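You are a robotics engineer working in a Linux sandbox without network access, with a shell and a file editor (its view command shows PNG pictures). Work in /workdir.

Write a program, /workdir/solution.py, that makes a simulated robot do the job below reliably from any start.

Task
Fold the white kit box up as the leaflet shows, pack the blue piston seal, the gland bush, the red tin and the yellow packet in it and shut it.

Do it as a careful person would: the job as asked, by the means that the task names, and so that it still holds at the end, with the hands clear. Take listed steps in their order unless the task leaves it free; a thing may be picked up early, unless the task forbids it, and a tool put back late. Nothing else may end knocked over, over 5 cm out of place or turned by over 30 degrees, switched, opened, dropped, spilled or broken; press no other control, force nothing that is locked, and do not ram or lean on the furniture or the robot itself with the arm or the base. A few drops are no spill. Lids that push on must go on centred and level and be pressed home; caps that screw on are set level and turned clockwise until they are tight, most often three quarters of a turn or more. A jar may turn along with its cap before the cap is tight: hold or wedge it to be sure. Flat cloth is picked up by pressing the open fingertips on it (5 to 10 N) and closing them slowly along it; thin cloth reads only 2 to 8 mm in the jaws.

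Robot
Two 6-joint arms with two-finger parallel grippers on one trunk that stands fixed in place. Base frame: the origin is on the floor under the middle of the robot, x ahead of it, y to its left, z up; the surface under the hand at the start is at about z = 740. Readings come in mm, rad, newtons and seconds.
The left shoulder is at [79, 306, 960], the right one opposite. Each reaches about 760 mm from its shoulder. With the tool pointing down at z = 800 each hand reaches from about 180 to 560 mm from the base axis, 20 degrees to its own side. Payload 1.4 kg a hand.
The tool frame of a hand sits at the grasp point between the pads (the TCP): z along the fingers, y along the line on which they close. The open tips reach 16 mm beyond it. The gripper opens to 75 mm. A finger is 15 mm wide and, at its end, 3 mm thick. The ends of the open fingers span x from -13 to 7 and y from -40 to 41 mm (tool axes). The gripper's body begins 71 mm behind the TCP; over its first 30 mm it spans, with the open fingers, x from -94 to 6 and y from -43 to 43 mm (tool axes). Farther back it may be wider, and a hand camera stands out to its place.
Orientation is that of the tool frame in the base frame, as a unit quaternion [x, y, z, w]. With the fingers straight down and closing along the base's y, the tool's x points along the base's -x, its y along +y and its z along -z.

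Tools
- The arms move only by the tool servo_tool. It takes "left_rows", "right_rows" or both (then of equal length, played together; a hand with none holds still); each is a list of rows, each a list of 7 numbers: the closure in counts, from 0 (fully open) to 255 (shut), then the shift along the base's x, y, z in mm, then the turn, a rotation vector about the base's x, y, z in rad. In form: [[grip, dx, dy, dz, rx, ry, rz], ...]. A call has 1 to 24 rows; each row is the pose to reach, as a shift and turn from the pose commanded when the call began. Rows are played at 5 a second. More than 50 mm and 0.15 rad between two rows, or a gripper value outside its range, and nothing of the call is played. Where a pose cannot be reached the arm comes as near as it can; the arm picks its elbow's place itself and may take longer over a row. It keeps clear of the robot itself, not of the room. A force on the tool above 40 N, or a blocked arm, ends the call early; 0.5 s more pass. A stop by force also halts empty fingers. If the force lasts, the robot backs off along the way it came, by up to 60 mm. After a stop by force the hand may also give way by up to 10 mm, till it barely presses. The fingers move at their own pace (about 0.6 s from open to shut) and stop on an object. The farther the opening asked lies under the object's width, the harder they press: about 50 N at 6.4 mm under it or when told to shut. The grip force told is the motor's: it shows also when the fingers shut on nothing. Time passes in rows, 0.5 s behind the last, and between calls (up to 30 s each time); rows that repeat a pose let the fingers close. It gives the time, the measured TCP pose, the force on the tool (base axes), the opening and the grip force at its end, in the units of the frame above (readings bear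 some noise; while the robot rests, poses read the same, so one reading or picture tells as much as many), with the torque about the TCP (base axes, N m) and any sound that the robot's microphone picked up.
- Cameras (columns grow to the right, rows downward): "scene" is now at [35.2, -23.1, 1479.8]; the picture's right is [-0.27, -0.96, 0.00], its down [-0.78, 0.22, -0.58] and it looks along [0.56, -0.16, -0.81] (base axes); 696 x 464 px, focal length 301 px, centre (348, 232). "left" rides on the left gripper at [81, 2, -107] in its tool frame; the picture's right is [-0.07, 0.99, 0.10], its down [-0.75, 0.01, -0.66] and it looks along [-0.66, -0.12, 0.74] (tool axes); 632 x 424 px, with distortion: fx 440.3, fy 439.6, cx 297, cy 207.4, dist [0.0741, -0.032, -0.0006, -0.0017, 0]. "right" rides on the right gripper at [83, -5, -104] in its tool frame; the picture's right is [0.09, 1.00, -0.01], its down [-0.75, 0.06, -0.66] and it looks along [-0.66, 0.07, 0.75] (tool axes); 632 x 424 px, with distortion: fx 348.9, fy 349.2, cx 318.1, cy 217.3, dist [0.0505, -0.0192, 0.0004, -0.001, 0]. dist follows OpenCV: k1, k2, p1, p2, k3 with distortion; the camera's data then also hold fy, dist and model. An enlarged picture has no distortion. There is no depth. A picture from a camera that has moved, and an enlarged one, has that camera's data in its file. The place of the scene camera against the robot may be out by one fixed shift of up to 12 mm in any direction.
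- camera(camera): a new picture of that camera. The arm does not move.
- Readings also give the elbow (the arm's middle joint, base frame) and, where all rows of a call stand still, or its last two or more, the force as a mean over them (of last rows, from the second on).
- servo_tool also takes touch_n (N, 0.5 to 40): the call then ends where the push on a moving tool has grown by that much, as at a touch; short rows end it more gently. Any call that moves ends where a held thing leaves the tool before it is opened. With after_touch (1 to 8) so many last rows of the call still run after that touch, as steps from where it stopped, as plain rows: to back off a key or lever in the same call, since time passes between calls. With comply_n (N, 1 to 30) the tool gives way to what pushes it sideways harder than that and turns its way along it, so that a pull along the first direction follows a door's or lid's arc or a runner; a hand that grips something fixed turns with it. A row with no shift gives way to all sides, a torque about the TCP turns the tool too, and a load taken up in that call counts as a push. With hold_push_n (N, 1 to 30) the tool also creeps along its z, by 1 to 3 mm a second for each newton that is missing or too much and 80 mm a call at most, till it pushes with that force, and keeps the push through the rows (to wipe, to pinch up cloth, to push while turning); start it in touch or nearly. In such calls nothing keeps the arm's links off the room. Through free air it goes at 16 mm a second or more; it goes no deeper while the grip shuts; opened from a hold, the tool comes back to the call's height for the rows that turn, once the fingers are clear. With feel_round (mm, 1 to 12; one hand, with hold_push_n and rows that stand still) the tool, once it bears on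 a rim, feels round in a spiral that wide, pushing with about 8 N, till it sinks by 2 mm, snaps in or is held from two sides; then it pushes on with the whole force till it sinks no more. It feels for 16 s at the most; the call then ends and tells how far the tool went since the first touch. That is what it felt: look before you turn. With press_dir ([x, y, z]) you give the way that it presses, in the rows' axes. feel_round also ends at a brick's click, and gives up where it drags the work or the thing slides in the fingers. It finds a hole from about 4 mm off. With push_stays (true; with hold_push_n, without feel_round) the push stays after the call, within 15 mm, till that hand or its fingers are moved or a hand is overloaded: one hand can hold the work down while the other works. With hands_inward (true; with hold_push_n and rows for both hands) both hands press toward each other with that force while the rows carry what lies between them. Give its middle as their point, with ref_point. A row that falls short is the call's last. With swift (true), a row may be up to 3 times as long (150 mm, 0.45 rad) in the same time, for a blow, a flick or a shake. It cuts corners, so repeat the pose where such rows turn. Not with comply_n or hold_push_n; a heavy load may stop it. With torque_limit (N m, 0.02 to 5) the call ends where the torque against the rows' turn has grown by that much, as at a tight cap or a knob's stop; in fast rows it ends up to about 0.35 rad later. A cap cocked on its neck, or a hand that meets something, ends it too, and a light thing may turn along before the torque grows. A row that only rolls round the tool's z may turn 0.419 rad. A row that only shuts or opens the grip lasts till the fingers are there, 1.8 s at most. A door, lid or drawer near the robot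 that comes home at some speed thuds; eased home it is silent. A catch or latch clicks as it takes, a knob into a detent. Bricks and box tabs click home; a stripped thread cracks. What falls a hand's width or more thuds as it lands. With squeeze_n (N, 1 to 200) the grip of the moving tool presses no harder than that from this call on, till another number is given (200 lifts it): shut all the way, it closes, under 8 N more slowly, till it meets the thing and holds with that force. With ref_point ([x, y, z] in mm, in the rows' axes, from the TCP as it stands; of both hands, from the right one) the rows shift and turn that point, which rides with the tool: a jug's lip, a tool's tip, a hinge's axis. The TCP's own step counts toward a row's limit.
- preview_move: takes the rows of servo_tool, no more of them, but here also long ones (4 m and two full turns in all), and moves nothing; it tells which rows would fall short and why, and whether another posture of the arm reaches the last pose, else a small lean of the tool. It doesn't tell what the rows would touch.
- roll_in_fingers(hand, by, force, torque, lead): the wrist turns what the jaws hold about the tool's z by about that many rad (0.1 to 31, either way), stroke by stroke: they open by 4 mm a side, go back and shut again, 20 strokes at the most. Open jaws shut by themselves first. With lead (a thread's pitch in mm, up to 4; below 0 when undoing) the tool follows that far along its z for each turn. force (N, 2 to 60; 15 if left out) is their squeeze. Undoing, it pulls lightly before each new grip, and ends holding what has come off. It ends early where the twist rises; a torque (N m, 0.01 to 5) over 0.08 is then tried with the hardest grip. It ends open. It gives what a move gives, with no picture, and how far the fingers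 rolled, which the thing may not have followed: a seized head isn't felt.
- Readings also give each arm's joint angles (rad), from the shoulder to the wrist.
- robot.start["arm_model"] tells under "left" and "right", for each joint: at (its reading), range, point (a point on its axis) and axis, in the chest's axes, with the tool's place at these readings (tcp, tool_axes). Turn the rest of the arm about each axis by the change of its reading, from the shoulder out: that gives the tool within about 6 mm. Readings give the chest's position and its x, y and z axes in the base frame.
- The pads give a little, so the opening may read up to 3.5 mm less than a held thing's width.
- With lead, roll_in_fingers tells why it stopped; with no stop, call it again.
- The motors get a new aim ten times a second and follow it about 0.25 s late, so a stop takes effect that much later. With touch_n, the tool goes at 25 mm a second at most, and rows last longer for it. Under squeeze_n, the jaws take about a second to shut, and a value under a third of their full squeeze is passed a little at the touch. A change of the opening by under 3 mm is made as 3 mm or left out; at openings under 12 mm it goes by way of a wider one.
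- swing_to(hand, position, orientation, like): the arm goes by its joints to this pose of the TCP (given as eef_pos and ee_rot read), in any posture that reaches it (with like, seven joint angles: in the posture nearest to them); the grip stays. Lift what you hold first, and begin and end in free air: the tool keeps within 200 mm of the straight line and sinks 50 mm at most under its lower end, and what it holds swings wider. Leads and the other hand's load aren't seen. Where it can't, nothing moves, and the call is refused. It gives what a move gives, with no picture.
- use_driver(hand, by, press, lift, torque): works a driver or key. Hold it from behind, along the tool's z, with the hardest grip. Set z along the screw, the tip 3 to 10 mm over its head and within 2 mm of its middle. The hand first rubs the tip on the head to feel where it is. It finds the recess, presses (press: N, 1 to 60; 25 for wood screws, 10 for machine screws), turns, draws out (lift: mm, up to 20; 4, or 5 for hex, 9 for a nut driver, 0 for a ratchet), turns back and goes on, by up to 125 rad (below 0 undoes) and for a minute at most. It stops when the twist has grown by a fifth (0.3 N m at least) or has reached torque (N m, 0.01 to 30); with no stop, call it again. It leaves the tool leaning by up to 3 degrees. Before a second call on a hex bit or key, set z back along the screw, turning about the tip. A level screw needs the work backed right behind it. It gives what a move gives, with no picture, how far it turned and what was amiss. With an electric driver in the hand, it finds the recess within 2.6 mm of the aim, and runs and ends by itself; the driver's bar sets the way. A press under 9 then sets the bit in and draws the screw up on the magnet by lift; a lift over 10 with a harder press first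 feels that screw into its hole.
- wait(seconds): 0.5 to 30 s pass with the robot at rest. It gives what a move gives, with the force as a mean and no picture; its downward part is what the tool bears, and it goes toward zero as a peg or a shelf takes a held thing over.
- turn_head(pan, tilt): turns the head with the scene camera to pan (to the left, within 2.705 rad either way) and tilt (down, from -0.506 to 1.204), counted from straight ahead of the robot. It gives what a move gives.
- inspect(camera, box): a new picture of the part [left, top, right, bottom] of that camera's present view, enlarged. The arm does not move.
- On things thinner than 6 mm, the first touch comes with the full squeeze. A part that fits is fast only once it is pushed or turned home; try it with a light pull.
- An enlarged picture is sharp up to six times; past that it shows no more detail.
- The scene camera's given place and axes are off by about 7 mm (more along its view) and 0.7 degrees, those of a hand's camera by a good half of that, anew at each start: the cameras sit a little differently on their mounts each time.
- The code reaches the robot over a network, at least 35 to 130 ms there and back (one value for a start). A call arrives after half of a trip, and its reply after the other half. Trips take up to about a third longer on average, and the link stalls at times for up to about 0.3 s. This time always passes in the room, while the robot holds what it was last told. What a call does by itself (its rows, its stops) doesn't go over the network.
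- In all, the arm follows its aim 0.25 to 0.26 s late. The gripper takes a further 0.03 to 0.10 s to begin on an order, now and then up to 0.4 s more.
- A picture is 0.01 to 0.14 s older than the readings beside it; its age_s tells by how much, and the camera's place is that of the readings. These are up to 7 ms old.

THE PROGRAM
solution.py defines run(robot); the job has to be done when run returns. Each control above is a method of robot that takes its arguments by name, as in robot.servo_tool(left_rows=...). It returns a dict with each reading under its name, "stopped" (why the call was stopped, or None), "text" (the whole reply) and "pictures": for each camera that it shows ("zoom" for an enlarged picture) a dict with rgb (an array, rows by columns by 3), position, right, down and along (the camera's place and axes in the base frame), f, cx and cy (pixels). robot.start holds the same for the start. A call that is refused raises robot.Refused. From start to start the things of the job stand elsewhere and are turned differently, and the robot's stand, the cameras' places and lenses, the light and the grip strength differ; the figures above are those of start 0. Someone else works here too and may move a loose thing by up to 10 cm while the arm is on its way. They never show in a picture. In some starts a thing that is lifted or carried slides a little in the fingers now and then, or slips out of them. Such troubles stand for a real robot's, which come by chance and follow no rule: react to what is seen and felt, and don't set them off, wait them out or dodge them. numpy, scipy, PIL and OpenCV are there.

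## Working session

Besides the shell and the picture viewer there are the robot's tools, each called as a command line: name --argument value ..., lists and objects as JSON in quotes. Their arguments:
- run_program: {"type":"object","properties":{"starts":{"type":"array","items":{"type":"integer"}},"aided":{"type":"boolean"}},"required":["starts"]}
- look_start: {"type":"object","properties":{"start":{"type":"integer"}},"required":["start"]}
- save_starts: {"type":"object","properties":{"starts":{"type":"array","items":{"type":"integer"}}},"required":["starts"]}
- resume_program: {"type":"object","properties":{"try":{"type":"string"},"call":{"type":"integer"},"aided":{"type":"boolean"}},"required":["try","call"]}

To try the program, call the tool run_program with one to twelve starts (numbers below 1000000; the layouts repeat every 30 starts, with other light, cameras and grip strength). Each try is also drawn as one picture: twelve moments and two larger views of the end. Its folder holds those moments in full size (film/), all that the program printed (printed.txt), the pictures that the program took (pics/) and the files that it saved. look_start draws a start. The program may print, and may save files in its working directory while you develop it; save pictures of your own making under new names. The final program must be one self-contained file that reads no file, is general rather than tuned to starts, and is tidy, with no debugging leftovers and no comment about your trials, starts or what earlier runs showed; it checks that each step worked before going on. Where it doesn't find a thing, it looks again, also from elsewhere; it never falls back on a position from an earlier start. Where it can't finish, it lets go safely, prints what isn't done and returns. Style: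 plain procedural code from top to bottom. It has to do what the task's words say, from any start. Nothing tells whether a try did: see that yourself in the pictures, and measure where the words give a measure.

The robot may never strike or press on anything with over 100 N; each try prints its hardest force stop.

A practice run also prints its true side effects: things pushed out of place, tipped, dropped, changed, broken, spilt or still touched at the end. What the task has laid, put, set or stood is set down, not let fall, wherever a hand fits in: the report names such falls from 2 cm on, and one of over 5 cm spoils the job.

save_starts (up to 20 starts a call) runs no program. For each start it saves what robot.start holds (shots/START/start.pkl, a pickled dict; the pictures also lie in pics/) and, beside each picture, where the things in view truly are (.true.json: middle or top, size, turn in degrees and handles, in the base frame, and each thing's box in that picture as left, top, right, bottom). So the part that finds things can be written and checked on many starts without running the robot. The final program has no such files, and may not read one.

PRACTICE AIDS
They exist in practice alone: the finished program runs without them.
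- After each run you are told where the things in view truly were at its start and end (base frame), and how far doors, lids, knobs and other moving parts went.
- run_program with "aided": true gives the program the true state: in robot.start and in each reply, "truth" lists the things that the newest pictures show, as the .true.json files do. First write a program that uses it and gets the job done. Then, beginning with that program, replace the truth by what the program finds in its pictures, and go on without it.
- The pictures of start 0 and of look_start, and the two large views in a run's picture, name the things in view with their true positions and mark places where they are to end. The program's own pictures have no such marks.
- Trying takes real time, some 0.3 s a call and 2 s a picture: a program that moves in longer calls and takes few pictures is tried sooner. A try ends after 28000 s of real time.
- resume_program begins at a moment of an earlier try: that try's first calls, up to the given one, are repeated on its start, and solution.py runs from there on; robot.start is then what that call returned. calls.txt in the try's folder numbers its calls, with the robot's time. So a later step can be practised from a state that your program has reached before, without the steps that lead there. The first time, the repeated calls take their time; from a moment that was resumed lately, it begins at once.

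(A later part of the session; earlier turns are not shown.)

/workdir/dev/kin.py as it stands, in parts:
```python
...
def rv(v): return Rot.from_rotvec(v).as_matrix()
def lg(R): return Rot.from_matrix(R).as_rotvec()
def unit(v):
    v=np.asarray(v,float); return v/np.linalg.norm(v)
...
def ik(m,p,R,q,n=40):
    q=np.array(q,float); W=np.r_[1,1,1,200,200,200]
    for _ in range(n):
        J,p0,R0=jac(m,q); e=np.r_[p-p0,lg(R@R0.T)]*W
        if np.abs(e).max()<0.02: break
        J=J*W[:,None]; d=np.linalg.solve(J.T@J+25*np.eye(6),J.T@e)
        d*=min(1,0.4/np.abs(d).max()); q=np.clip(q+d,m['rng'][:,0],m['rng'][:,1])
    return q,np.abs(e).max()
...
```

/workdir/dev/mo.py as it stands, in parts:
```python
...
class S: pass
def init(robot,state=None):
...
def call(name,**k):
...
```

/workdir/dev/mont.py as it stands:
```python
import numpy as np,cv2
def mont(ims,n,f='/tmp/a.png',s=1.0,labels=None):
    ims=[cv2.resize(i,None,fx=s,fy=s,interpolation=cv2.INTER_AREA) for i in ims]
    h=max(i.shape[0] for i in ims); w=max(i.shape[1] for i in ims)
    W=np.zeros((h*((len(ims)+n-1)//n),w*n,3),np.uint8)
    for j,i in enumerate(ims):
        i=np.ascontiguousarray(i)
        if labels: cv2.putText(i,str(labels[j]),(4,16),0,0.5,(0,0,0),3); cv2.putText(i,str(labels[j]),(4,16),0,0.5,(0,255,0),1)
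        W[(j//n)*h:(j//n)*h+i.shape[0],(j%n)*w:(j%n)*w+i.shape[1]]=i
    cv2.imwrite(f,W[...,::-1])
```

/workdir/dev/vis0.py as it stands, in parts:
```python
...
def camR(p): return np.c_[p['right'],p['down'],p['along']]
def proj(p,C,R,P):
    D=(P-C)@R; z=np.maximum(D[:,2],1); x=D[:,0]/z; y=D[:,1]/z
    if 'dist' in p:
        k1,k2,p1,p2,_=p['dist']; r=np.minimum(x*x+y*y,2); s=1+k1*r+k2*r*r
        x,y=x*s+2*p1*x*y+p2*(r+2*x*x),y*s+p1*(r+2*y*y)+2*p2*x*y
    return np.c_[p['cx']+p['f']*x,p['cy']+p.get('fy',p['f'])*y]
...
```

View /tmp/a.png

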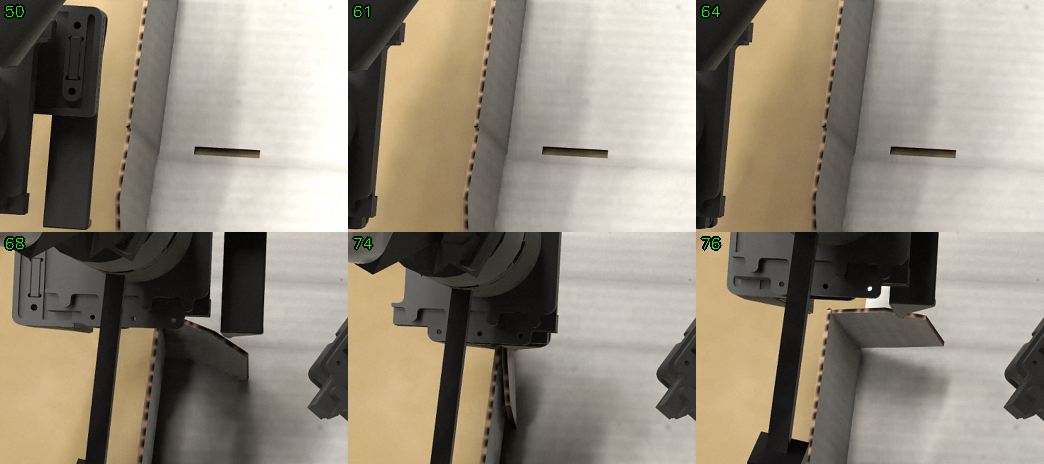

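```bash
cd /workdir; cat > solution.py <<'E'
import sys,re; sys.path.insert(0,'/workdir/dev')
from mo import *
def run(robot):
    init(robot); rng=np.random.default_rng(1); D=[]
    m={h:S.arm[h]['m'] for h in S.arm}
    def swing(h,p,R): call('swing_to',hand=h,position=list(map(float,p)),orientation=list(Rot.from_matrix(R).as_quat()))
    p0=np.array([330,400,900.]); swing('left',p0,DOWN); swing('right',[330,-400,900],DOWN)
    def probe(a,b,R,g,tag):
        q,e=ik(m['left'],a,R,m['left']['at']); q2,e2=ik(m['left'],b,R,q)
        if e>1: return
        w=list(lg(R@DOWN.T)); t=robot.preview_move(left_rows=[[g,*(a-p0),*w],[g,*(b-p0),*w]])['text']
        k=re.search(r'row 2: the arm would meet ([^;]*); short by ([\d.]+) mm',t)
        if k and 'row 1' not in t: D.append((tag,k.group(1),b+unit(a-b)*float(k.group(2)),R,g)); return True
    for z in [760,800,850,900,950]:
        for yaw,pitch in [(0,0),(0,.4),(-1.57,0),(0,-.3),(-.7,0)]:
            probe(np.array([380,60,z]),np.array([60,60,z]),rv([0,0,yaw])@rv([0,-pitch,0])@DOWN,0,(z,yaw,pitch))
    for k in range(8):
        pr=np.array([380,-30,830.]); Rr=rv([0,0,rng.uniform(0,1.5)])@rv([0,-rng.uniform(0,.6),0])@rv([0,0,rng.uniform(-1,1)])@DOWN
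        g=255*(k%2); gl=255*(k//2%2)
        swing('right',pr,Rr); robot.servo_tool(right_rows=[[g,0,0,0,0,0,0]],left_rows=[[gl,0,0,0,0,0,0]])
        for j in range(25):
            R=rv([0,0,-rng.uniform(0,1.5)])@rv([0,-rng.uniform(0,.7),0])@rv([0,0,rng.uniform(-1.3,1.3)])@DOWN
            b=pr+rng.uniform(-1,1,3)*[80,0,40]
            probe(b+[0,330,0],b,R,gl,(pr,Rr,g))
    pickle.dump((D,m),open('D.pkl','wb'))
E
cat > /tmp/top.py <<'E'
import sys,pickle,json; sys.path.insert(0,'/workdir/dev')
from vis0 import *
from mont import *
H=pickle.load(open('/tmp/V2.pkl','rb'))[1]; np.save('/workdir/dev/H.npy',H); O=np.r_[H,H[::-1]*[-1,1]]
ims=[]; k=4.5
for i in range(30):
    s=pickle.load(open(f'/workdir/shots/{i}/start.pkl','rb')); p=s['pictures']['scene']
    X,Y=np.meshgrid(np.arange(950,50,-k),np.arange(650,-650,-k),indexing='ij')
    u=proj(p,p['position'],camR(p),np.c_[X.ravel(),Y.ravel(),X.ravel()*0+740]).reshape(X.shape+(2,)).astype('f4')
    im=cv2.remap(p['rgb'],u[...,0],u[...,1],cv2.INTER_LINEAR)
    P=np.c_[400+O[:,1],-O[:,0]]
    cv2.polylines(im,[np.c_[(650-P[:,1])/k,(950-P[:,0])/k].astype('i4')],True,(255,0,0)); ims.append(im)
mont(ims,5,labels=list(range(30)))
E
python3 /tmp/top.py
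```

```text
(no output)
```

run_program --starts '[16]' --aided true

```text
start 16: the program ran to its end; ended at 39 s after 226 calls; force stops 0; side effects: none; picture: runs/015_start16/film.png
truly, at the start (base frame, mm): white kit box middle [361.0, 7.0, 735.0], turned -92.0 degrees; blue piston seal middle [283.0, 229.0, 742.0], turned 62.0 degrees; white kit box inside top [363.0, 7.0, 737.0], turned -92.0 degrees; gland bush middle [517.0, 226.0, 742.0], turned -103.0 degrees; red tin middle [344.0, -291.0, 743.0], turned -123.0 degrees; yellow packet middle [295.0, -184.0, 743.0], turned -99.0 degrees; white kit box left front ear middle [266.0, 120.0, 735.0], turned to -0.0 degrees (shut 90.0, open 0.0); white kit box right side middle [357.0, -102.0, 735.0], turned to 0.0 degrees (shut 90.0, open 0.0); white kit box left side middle [365.0, 116.0, 735.0], turned to 0.0 degrees (shut 90.0, open 0.0); white kit box right front ear middle [257.0, -98.0, 735.0], turned to -0.0 degrees (shut 90.0, open 0.0); white kit box front wall middle [264.0, 11.0, 735.0], turned to -0.0 degrees (shut 90.0, open 0.0); white kit box wall top middle [238.0, 12.0, 735.0], turned to -0.0 degrees (shut 90.0, open 0.0); white kit box right back ear middle [453.0, -106.0, 735.0], turned to 0.0 degrees (shut 90.0, open 0.0); white kit box inner wall middle [213.0, 13.0, 735.0], turned to 0.0 degrees (shut 90.0, open 0.0); white kit box left back ear middle [461.0, 112.0, 735.0], turned to 0.0 degrees (shut 90.0, open 0.0); white kit box back wall middle [458.0, 3.0, 735.0], turned to -0.0 degrees (shut 90.0, open 0.0)
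truly, at the end (base frame, mm): white kit box middle [361.0, 7.0, 735.0], turned -92.0 degrees; blue piston seal middle [283.0, 229.0, 742.0], turned 62.0 degrees; white kit box inside top [363.0, 7.0, 737.0], turned -92.0 degrees; gland bush middle [517.0, 226.0, 742.0], turned -103.0 degrees; red tin middle [344.0, -291.0, 743.0], turned -123.0 degrees; yellow packet middle [295.0, -184.0, 743.0], turned -99.0 degrees; white kit box right side middle [357.0, -102.0, 735.0], turned to 0.0 degrees (shut 90.0, open 0.0); white kit box back wall middle [458.0, 3.0, 735.0], turned to -0.0 degrees (shut 90.0, open 0.0); white kit box right back ear middle [453.0, -106.0, 735.0], turned to 0.0 degrees (shut 90.0, open 0.0); white kit box front wall middle [264.0, 11.0, 735.0], turned to -0.0 degrees (shut 90.0, open 0.0); white kit box right front ear middle [257.0, -98.0, 735.0], turned to -0.0 degrees (shut 90.0, open 0.0); white kit box wall top middle [238.0, 12.0, 735.0], turned to -0.0 degrees (shut 90.0, open 0.0); white kit box left side middle [365.0, 116.0, 735.0], turned to 0.0 degrees (shut 90.0, open 0.0); white kit box left back ear middle [461.0, 112.0, 735.0], turned to 0.0 degrees (shut 90.0, open 0.0); white kit box inner wall middle [213.0, 13.0, 735.0], turned to 0.0 degrees (shut 90.0, open 0.0); white kit box lid middle [549.0, -1.0, 735.0], turned to 0.0 degrees (shut 90.0, open 0.0)
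truly, parts that move: white kit box left front ear turns from 90 (shut) to 0 (open) degrees: -0 at the start, -0 to -0 on the way, -0 at the end; white kit box right side turns from 90 (shut) to 0 (open) degrees: 0 at the start, 0 to 0 on the way, 0 at the end; white kit box left side turns from 90 (shut) to 0 (open) degrees: 0 at the start, 0 to 0 on the way, 0 at the end; white kit box right front ear turns from 90 (shut) to 0 (open) degrees: -0 at the start, -0 to -0 on the way, -0 at the end; white kit box front wall turns from 90 (shut) to 0 (open) degrees: -0 at the start, -0 to -0 on the way, -0 at the end; white kit box wall top turns from 90 (shut) to 0 (open) degrees: -0 at the start, -0 to -0 on the way, -0 at the end; white kit box right back ear turns from 90 (shut) to 0 (open) degrees: 0 at the start, 0 to 0 on the way, 0 at the end; white kit box inner wall turns from 90 (shut) to 0 (open) degrees: 0 at the start, 0 to 0 on the way, 0 at the end
```

View /tmp/a.png

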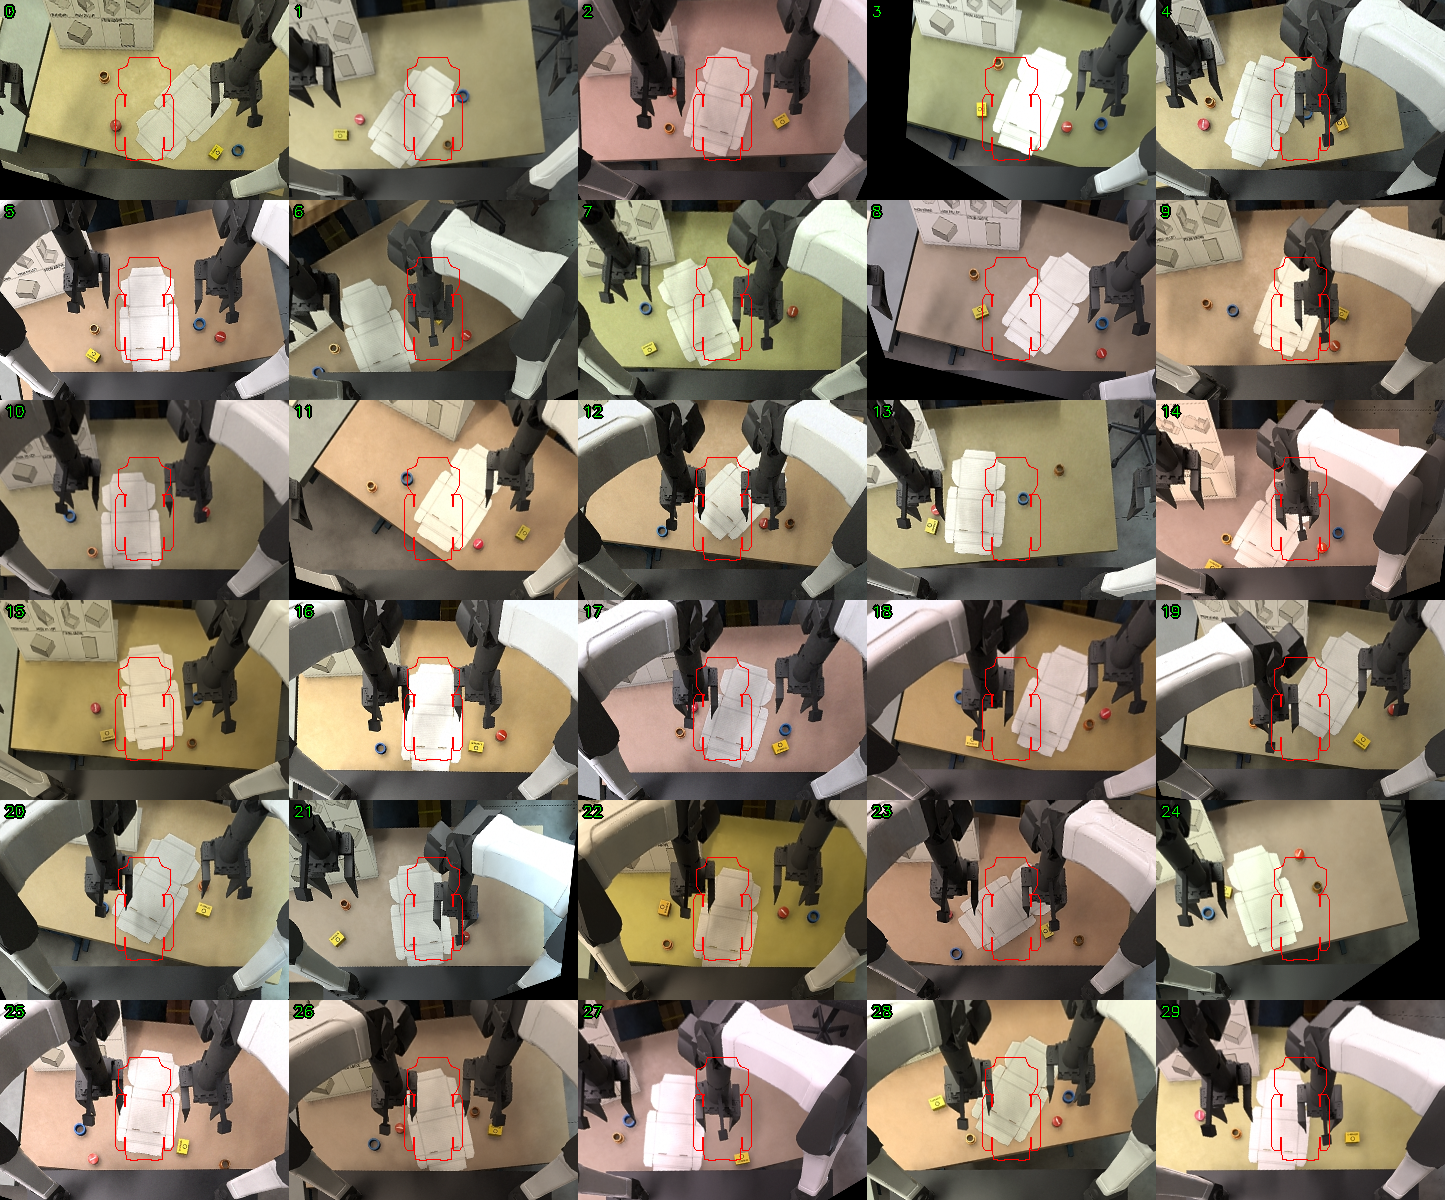

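```bash
cd /workdir; cat > dev/shape.py <<'E'
from kin import *
from scipy.spatial import cKDTree
def boxpts(lo,hi,s=8):
    g=[np.linspace(a,b,max(2,int(abs(b-a)/s)+2)) for a,b in zip(lo,hi)]
    P=np.stack(np.meshgrid(*g),-1).reshape(-1,3)
    return P[(np.isclose(P,lo)|np.isclose(P,hi)).any(1)]
def finger(s=4):
    P=[]
    for z in np.linspace(16,-71,int(87/s)+1):
        x0=np.interp(-z,[-16,39,60,71],[-6,-67,-94,-94])
        for x in np.linspace(x0,6,int((6-x0)/s)+2):
            t=np.interp(-z,[-16,11,55,71],[3,8,27,27])
            P+=[(x,0,z),(x,t/2,z),(x,t,z)]
    return np.array(P)
FI=finger()
a=np.linspace(0,2*np.pi,24,endpoint=False)
PARTS={'body':boxpts([-94,-47,-101],[6,47,-71]),'motor':np.array([(-44+33*np.cos(t),33*np.sin(t),z) for t in a for z in np.arange(-200,-100,8)]),
 'cam':boxpts([75,-22,-150],[115,22,-105]),'rod':boxpts([-20,-5,-135],[90,5,-125])}
def parts(gap): return dict(PARTS,fp=FI+[0,gap/2,0],fm=FI*[1,-1,1]-[0,gap/2,0])
def cloud(tcp,R,gap):
    d=parts(gap); return np.vstack(list(d.values()))@R.T+tcp,sum([[k]*len(v) for k,v in d.items()],[])
def dist(a,b):
    d,i=cKDTree(b[0]).query(a[0]); k=d.argmin(); return d[k],a[1][k],b[1][i[k]]
E
cat > /tmp/t6.py <<'E'
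import sys,pickle; sys.path.insert(0,'/workdir/dev')
from shape import *
import collections
D,m=pickle.load(open('/workdir/runs/015_start16/D.pkl','rb')); A=collections.defaultdict(list)
for tag,what,p,R,g in D:
    a=cloud(p,R,75*(1-g/255))
    if np.isscalar(tag[0]): A[tag[1:]].append((tag[0],int(p[0]),int(a[0][:,0].min())))
    elif 'other' in what:
        d,x,y=dist(a,cloud(tag[0],tag[1],75*(1-tag[2]/255))); A[tuple(sorted([x[:1+2*(x[0]!='f')],y[:1+2*(y[0]!='f')]]))].append(int(d))
for k,v in A.items(): print(k,sorted(v))
E
python3 /tmp/t6.py
```

```text
(0, 0) [(760, 170, 55), (800, 170, 55), (850, 170, 55)]
(0, 0.4) [(760, 306, 141), (800, 195, 30), (850, 175, 10)]
(-1.57, 0) [(760, 231, 166), (800, 231, 166), (850, 212, 147)]
(0, -0.3) [(760, 160, 81), (800, 172, 93), (850, 175, 96)]
(-0.7, 0) [(760, 209, 106), (800, 209, 106), (850, 197, 94)]
('bod', 'f') [0, 0, 0, 0, 0, 0, 0, 0, 0, 0, 0, 0, 0, 0, 0, 0, 0, 0, 0, 0, 0, 0, 0, 0, 0, 0, 0, 0, 0, 0, 0, 0, 0, 0, 0, 0, 1, 1, 1, 1, 1, 1, 1, 1, 1, 1, 1, 1, 1, 1, 1, 1, 1, 2, 2, 2, 3, 3, 4, 4, 5, 5, 7, 12, 14, 15, 19, 19, 23, 28, 31]
('f', 'f') [0, 0, 0, 0, 0, 0, 0, 0, 0, 0, 0, 0, 0, 0, 0, 0, 0, 0, 0, 0, 0, 0, 0, 0, 0, 0, 0, 0, 0, 0, 0, 0, 0, 0, 0, 0, 0, 0, 0, 0, 0, 0, 0, 1, 1, 1, 1, 1, 1, 1, 3, 5, 10]
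('bod', 'cam') [0, 0, 0, 1]
('bod', 'bod') [0, 0, 0, 1, 1, 1, 1, 2, 2, 2, 2, 2, 3, 3, 3, 4, 4, 4, 4, 5, 5, 6, 8, 8, 8, 9, 10, 11, 11, 11, 25, 25, 26, 29, 31]
('cam', 'mot') [0, 1, 2]
('bod', 'rod') [1, 21]
('cam', 'f') [0, 1]
('cam', 'rod') [1]
('f', 'rod') [0]
('mot', 'rod') [0, 0]
('f', 'mot') [0]
```

```bash
cd /workdir; ls -la dev runs; cat solution.py
```

```text
dev:
total 44
drwxr-xr-x 3 agent agent 4096 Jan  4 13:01 .
drwxr-xr-x 7 agent agent 4096 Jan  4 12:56 ..
-rw-r--r-- 1 agent agent  736 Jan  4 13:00 H.npy
drwxr-xr-x 2 agent agent 4096 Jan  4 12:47 __pycache__
-rw-r--r-- 1 agent agent 1760 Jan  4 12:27 kin.py
-rw-r--r-- 1 agent agent 6516 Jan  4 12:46 mo.py
-rw-r--r-- 1 agent agent  569 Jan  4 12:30 mont.py
-rw-r--r-- 1 agent agent 1140 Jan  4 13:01 shape.py
-rw-r--r-- 1 agent agent  551 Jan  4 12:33 v.py
-rw-r--r-- 1 agent agent 3091 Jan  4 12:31 vis0.py

runs:
total 60
drwxr-xr-x 15 agent agent 4096 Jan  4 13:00 .
drwxr-xr-x  7 agent agent 4096 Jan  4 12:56 ..
drwxr-xr-x  4 agent agent 4096 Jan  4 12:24 003_start0
drwxr-xr-x  4 agent agent 4096 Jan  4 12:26 004_start16
drwxr-xr-x  4 agent agent 4096 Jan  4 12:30 005_start16
drwxr-xr-x  4 agent agent 4096 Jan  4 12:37 006_start16
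drwxr-xr-x  3 agent agent 4096 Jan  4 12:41 007_start16
drwxr-xr-x  4 agent agent 4096 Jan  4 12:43 008_start16
drwxr-xr-x  4 agent agent 4096 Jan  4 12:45 009_start16
drwxr-xr-x  4 agent agent 4096 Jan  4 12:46 010_start16
drwxr-xr-x  4 agent agent 4096 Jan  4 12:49 011_start16
drwxr-xr-x  3 agent agent 4096 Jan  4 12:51 012_start16
drwxr-xr-x  4 agent agent 4096 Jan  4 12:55 013_start16
drwxr-xr-x  4 agent agent 4096 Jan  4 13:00 014_start16
drwxr-xr-x  4 agent agent 4096 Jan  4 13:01 015_start16
import sys,re; sys.path.insert(0,'/workdir/dev')
from mo import *
def run(robot):
    init(robot); rng=np.random.default_rng(1); D=[]
    m={h:S.arm[h]['m'] for h in S.arm}
    def swing(h,p,R): call('swing_to',hand=h,position=list(map(float,p)),orientation=list(Rot.from_matrix(R).as_quat()))
    p0=np.array([330,400,900.]); swing('left',p0,DOWN); swing('right',[330,-400,900],DOWN)
    def probe(a,b,R,g,tag):
        q,e=ik(m['left'],a,R,m['left']['at']); q2,e2=ik(m['left'],b,R,q)
        if e>1: return
        w=list(lg(R@DOWN.T)); t=robot.preview_move(left_rows=[[g,*(a-p0),*w],[g,*(b-p0),*w]])['text']
        k=re.search(r'row 2: the arm would meet ([^;]*); short by ([\d.]+) mm',t)
        if k and 'row 1' not in t: D.append((tag,k.group(1),b+unit(a-b)*float(k.group(2)),R,g)); return True
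    for z in [760,800,850,900,950]:
        for yaw,pitch in [(0,0),(0,.4),(-1.57,0),(0,-.3),(-.7,0)]:
            probe(np.array([380,60,z]),np.array([60,60,z]),rv([0,0,yaw])@rv([0,-pitch,0])@DOWN,0,(z,yaw,pitch))
    for k in range(8):
        pr=np.array([380,-30,830.]); Rr=rv([0,0,rng.uniform(0,1.5)])@rv([0,-rng.uniform(0,.6),0])@rv([0,0,rng.uniform(-1,1)])@DOWN
        g=255*(k%2); gl=255*(k//2%2)
        swing('right',pr,Rr); robot.servo_tool(right_rows=[[g,0,0,0,0,0,0]],left_rows=[[gl,0,0,0,0,0,0]])
        for j in range(25):
            R=rv([0,0,-rng.uniform(0,1.5)])@rv([0,-rng.uniform(0,.7),0])@rv([0,0,rng.uniform(-1.3,1.3)])@DOWN
            b=pr+rng.uniform(-1,1,3)*[80,0,40]
            probe(b+[0,330,0],b,R,gl,(pr,Rr,g))
    pickle.dump((D,m),open('D.pkl','wb'))
```

```bash
cd /workdir/dev; cat kin.py mo.py
```

```text
import numpy as np
from scipy.spatial.transform import Rotation as Rot
J6=[0,1,3,4,5,6]
def rv(v): return Rot.from_rotvec(v).as_matrix()
def lg(R): return Rot.from_matrix(R).as_rotvec()
def unit(v):
    v=np.asarray(v,float); return v/np.linalg.norm(v)
def rod(a,t):
    K=np.array([[0,-a[2],a[1]],[a[2],0,-a[0]],[-a[1],a[0],0]])
    return np.eye(3)+np.sin(t)*K+(1-np.cos(t))*K@K
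def model(start,h):
    m=start['arm_model'][h]; c=np.array([0,0,960.])
    return dict(at=np.array(m['at'])[J6],rng=np.array(m['range'])[J6],pt=np.array(m['point'])[J6]+c,ax=np.array([unit(a) for a in np.array(m['axis'])[J6]]),tcp=np.array(m['tcp'])+c,R=Rot.from_matrix(np.array(m['tool_axes']).T).as_matrix())
def fk(m,q,full=False):
    R=np.eye(3); t=np.zeros(3); P=[];A=[];F=[]
    for i in range(6):
        P.append(R@m['pt'][i]+t); A.append(R@m['ax'][i])
        Q=rod(m['ax'][i],q[i]-m['at'][i]); t=t+R@(m['pt'][i]-Q@m['pt'][i]); R=R@Q; F.append((R,t))
    p=R@m['tcp']+t; Rt=R@m['R']
    if full: return p,Rt,np.array(P),np.array(A),F
    return p,Rt
def jac(m,q):
    p,R,P,A,_=fk(m,q,True)
    return np.vstack([np.cross(A,p-P).T,A.T]),p,R
def ik(m,p,R,q,n=40):
    q=np.array(q,float); W=np.r_[1,1,1,200,200,200]
    for _ in range(n):
        J,p0,R0=jac(m,q); e=np.r_[p-p0,lg(R@R0.T)]*W
        if np.abs(e).max()<0.02: break
        J=J*W[:,None]; d=np.linalg.solve(J.T@J+25*np.eye(6),J.T@e)
        d*=min(1,0.4/np.abs(d).max()); q=np.clip(q+d,m['rng'][:,0],m['rng'][:,1])
    return q,np.abs(e).max()
def frame(z,x):
    z=unit(z); x=np.asarray(x,float); x=unit(x-z*(x@z)); return np.c_[x,np.cross(z,x),z]
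def pose(r,h): return np.array(r[h+'_eef_pos'],float),Rot.from_quat(r[h+'_ee_rot']).as_matrix()
def joints(r,h): return np.array(r[h+'_joint angles'])[J6]
from kin import *
import pickle
np.set_printoptions(precision=1,suppress=True,linewidth=200)
LAG=np.array([4,13,11,7,7,8])*1e-3
CAL16={'right':dict(off=np.radians([-0.05,-0.27,1.35,1.21,-0.09,-1.36]),sh=np.array([11.42,1.16,-.74])),'left':dict(off=np.radians([-0.31,-0.23,0.7,-1.09,-0.82,1.77]),sh=np.array([-1.52,1.8,.21]))}
TIP=np.array([0,0,16.]); DOWN=frame([0,0,-1],[-1,0,0]); Z=np.array([0,0,1.])
class S: pass
def init(robot,state=None):
    S.robot=robot; S.r=robot.start; S.pics=[]; S.f=open('log.txt','w'); S.n=0; S.T={}; S.states={}; S.hist=[]
    if state:
        S.n=state[1]; S.arm,S.T,S.scene=pickle.load(open(f'/workdir/runs/{state[0]}/states.pkl','rb'))[state[1]]
    else:
        S.arm={}; S.scene=S.r['pictures']['scene']
        for h in ['left','right']:
            S.arm[h]=dict(m=model(S.r,h),cmd=pose(S.r,h),q=joints(S.r,h),lag=np.zeros(6),g=0,**CAL16[h])
    truth(S.r)
def truth(r):
    for t in r.get('truth',[]): S.T[t['name'].replace('white kit box','').strip()]=t
def log(*a): print(*a,file=S.f,flush=True)
def call(name,**k):
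    S.states[S.n]=pickle.loads(pickle.dumps((S.arm,S.T,{k:v for k,v in S.scene.items() if k!='rgb'})))
    S.n+=1; r=getattr(S.robot,name)(**k); truth(r)
    if 't' in r: S.r=r; S.hist.append((S.n,name,k,{a:b for a,b in r.items() if a!='pictures'}))
    if r['stopped']: log('STOP',S.n,r['stopped'])
    if name not in('camera','inspect'):
      for l in r['text'].split('\n'):
        if not l.startswith(('t:','left_','right_','chest','head','left joints allow','stops so far','right joints allow')): log('NOTE',S.n,l)
    return r
def done():
    S.states[S.n]=(S.arm,S.T,S.scene)
    pickle.dump(S.states,open('states.pkl','wb')); pickle.dump(S.pics,open('pics.pkl','wb')); pickle.dump(S.hist,open('hist.pkl','wb')); log('calls',S.n)
def tfk(h,q):
    a=S.arm[h]; p,R=fk(a['m'],q+a['off']); return p+a['sh']+R@TIP,R
def tik(h,p,R,q=None):
    a=S.arm[h]; q=a['q'] if q is None else q
    q,e=ik(a['m'],p-R@TIP-a['sh'],R,q+a['off']); return q-a['off'],e
def readq(h): return ik(S.arm[h]['m'],*pose(S.r,h),joints(S.r,h))[0]
def now(h): return tfk(h,readq(h))
def aim(h): return tfk(h,S.arm[h]['q'])
def push(h,q,F):
    m=S.arm[h]['m']; p,R,P,A,_=fk(m,q,True); return np.cross(A,p+R@TIP-P)@F*1e-3/KP
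def move(left=None,right=None,v=40,w=.13,df=3,**kw):
    """paths: lists of (tip,R[,grip[,force]])"""
    P={h:([p] if isinstance(p,tuple) else p) for h,p in [('left',left),('right',right)] if p is not None}
    cur={h:aim(h)+(S.arm[h]['g'],S.arm[h].get('F',np.zeros(3))) for h in P}; seq={h:[] for h in P}
    for k in range(max(map(len,P.values()))):
        nx={}
        for h in P:
            t=P[h][min(k,len(P[h])-1)]; nx[h]=(np.array(t[0],float),t[1],t[2] if len(t)>2 and t[2] is not None else cur[h][2],np.array(t[3],float) if len(t)>3 else np.zeros(3))
        n=max(max(np.linalg.norm(nx[h][0]-cur[h][0])/v,np.linalg.norm(lg(nx[h][1]@cur[h][1].T))/w,np.linalg.norm(nx[h][3]-cur[h][3])/df) for h in P); n=max(1,int(np.ceil(n-1e-3)))
        for h in P:
            d=lg(nx[h][1]@cur[h][1].T); mix=lambda j,i:cur[h][j]+(nx[h][j]-cur[h][j])*i/n
            seq[h]+=[(mix(0,i),rv(d*i/n)@cur[h][1],mix(2,i),mix(3,i)) for i in range(1,n+1)]
        cur=nx
    n=len(seq[list(P)[0]])
    for k in range(0,n,24):
        rows={}; new={}
        for h in P:
            a=dict(S.arm[h]); c0=a['cmd']; out=[]
            for p,R,g,F in seq[h][k:k+24]:
                q,e=tik(h,p,R,a['q'])
                if e>1: log('IK',h,p,'%.1f'%e,np.round(q,2).tolist())
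                a['lag']=np.clip(a['lag']+2*(q-a['q']),-LAG,LAG); a['q']=q; a['g']=g; a['F']=F; a['cmd']=fk(a['m'],np.clip(q+a['lag']+push(h,q,F),a['m']['rng'][:,0]+.005,a['m']['rng'][:,1]-.005))
                out.append([float(x) for x in [round(g),*(a['cmd'][0]-c0[0]),*lg(a['cmd'][1]@c0[1].T)]])
            rows[h+'_rows']=out; new[h]=a
        sw=any(np.linalg.norm(np.diff(np.r_[[[0]*7],o],axis=0)[:,1:4],axis=1).max()>49 or np.linalg.norm(np.diff(np.r_[[[0]*7],o],axis=0)[:,4:],axis=1).max()>.148 for o in rows.values())
        r=call('servo_tool',**rows,**kw,**({'swift':True} if sw else {})); S.arm.update(new)
        for h in S.arm:
            if r['stopped'] or h+' hand out of reach' in r['text']: resync(h)
        if r['stopped'] or 'out of reach' in r['text']: break
    return r
def G(mm): return 255*(1-mm/75)
def box():
    b=S.T['']; t=[x for k,x in S.T.items() if k in('left side','right side')]
    return np.array(b['foot_top_z'][0]*Z+[b['centre'][0],b['centre'][1],0]),rv([0,0,np.radians(b['yaw'])])
SH={'left side':'L','right side':'R','left front ear':'LF','right front ear':'RF','left back ear':'LB','right back ear':'RB','front wall':'F','wall top':'T','inner wall':'I','back wall':'B','lid':'Lid','left lid wing':'LW','right lid wing':'RW','lid flap':'Fl'}
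def show(tag,hs=()):
    b=S.T['']; names=[t['name'].replace('white kit box','').strip() for t in S.r.get('truth',[])]
    log(S.n,tag,'t%.0f'%S.r['t'],[int(x) for x in b['centre']+[b['yaw'],b['tilt']]],' '.join('%s%d'%(s,S.T[k]['now']) for k,s in SH.items() if k in names and S.T[k]['now']),*['| %s err %s F %s g%.1f'%(h[0],now(h)[0]-aim(h)[0],np.array(S.r[h+'_wrist_force']),S.r[h+'_finger_gap']) for h in hs])
def head(pan,tilt):
    call('turn_head',pan=pan,tilt=tilt); S.scene=call('camera',camera='scene')['pictures']['scene']
def zoom(P,w,tag=''):
    p=S.scene; d=np.array(P)-p['position']; z=d@p['along']; u,v=p['cx']+p['f']*(d@p['right'])/z,p['cy']+p['f']*(d@p['down'])/z; w=w*p['f']/z
    p=call('inspect',camera='scene',box=[u-w,v-w*2/3,u+w,v+w*2/3])['pictures']['zoom']; S.pics.append((f'{S.n} {tag}',p,S.r)); return p
def snap(h,tag=''):
    p=call('camera',camera=h)['pictures'][h]; S.pics.append((f'{S.n} {tag}',p,S.r)); return p
def wait(s): return call('wait',seconds=s)

KP=np.array([80,80,80,10,10,10.])
def resync(h):
    a=S.arm[h]; r=wait(1); q=readq(h); J,p,R=jac(a['m'],q)
    a['q']=q-J.T@np.r_[np.array(r[h+'_mean force'])*1e-3,r[h+'_moment']]/KP; a['lag']=np.zeros(6); a['cmd']=fk(a['m'],a['q'])
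def hzoom(h,pt,w,tag=''):
    from vis0 import proj,camR
    if 'cam' not in S.arm[h]:
        p=call('camera',camera=h)['pictures'][h]; t,R=pose(S.r,h); S.arm[h]['cam']=({k:v for k,v in p.items() if k!='rgb'},(p['position']-t)@R+{'left':[5.8,5.6,-1.5],'right':[4.5,-.5,-3.5]}[h],R.T@camR(p))
    u,v=proj(*S.arm[h]['cam'],np.array([pt],float))[0]
    p=call('inspect',camera=h,box=[u-w,v-w*2/3,u+w,v+w*2/3])['pictures']['zoom']; S.pics.append((f'{S.n} {tag}',p,S.r)); return p
```

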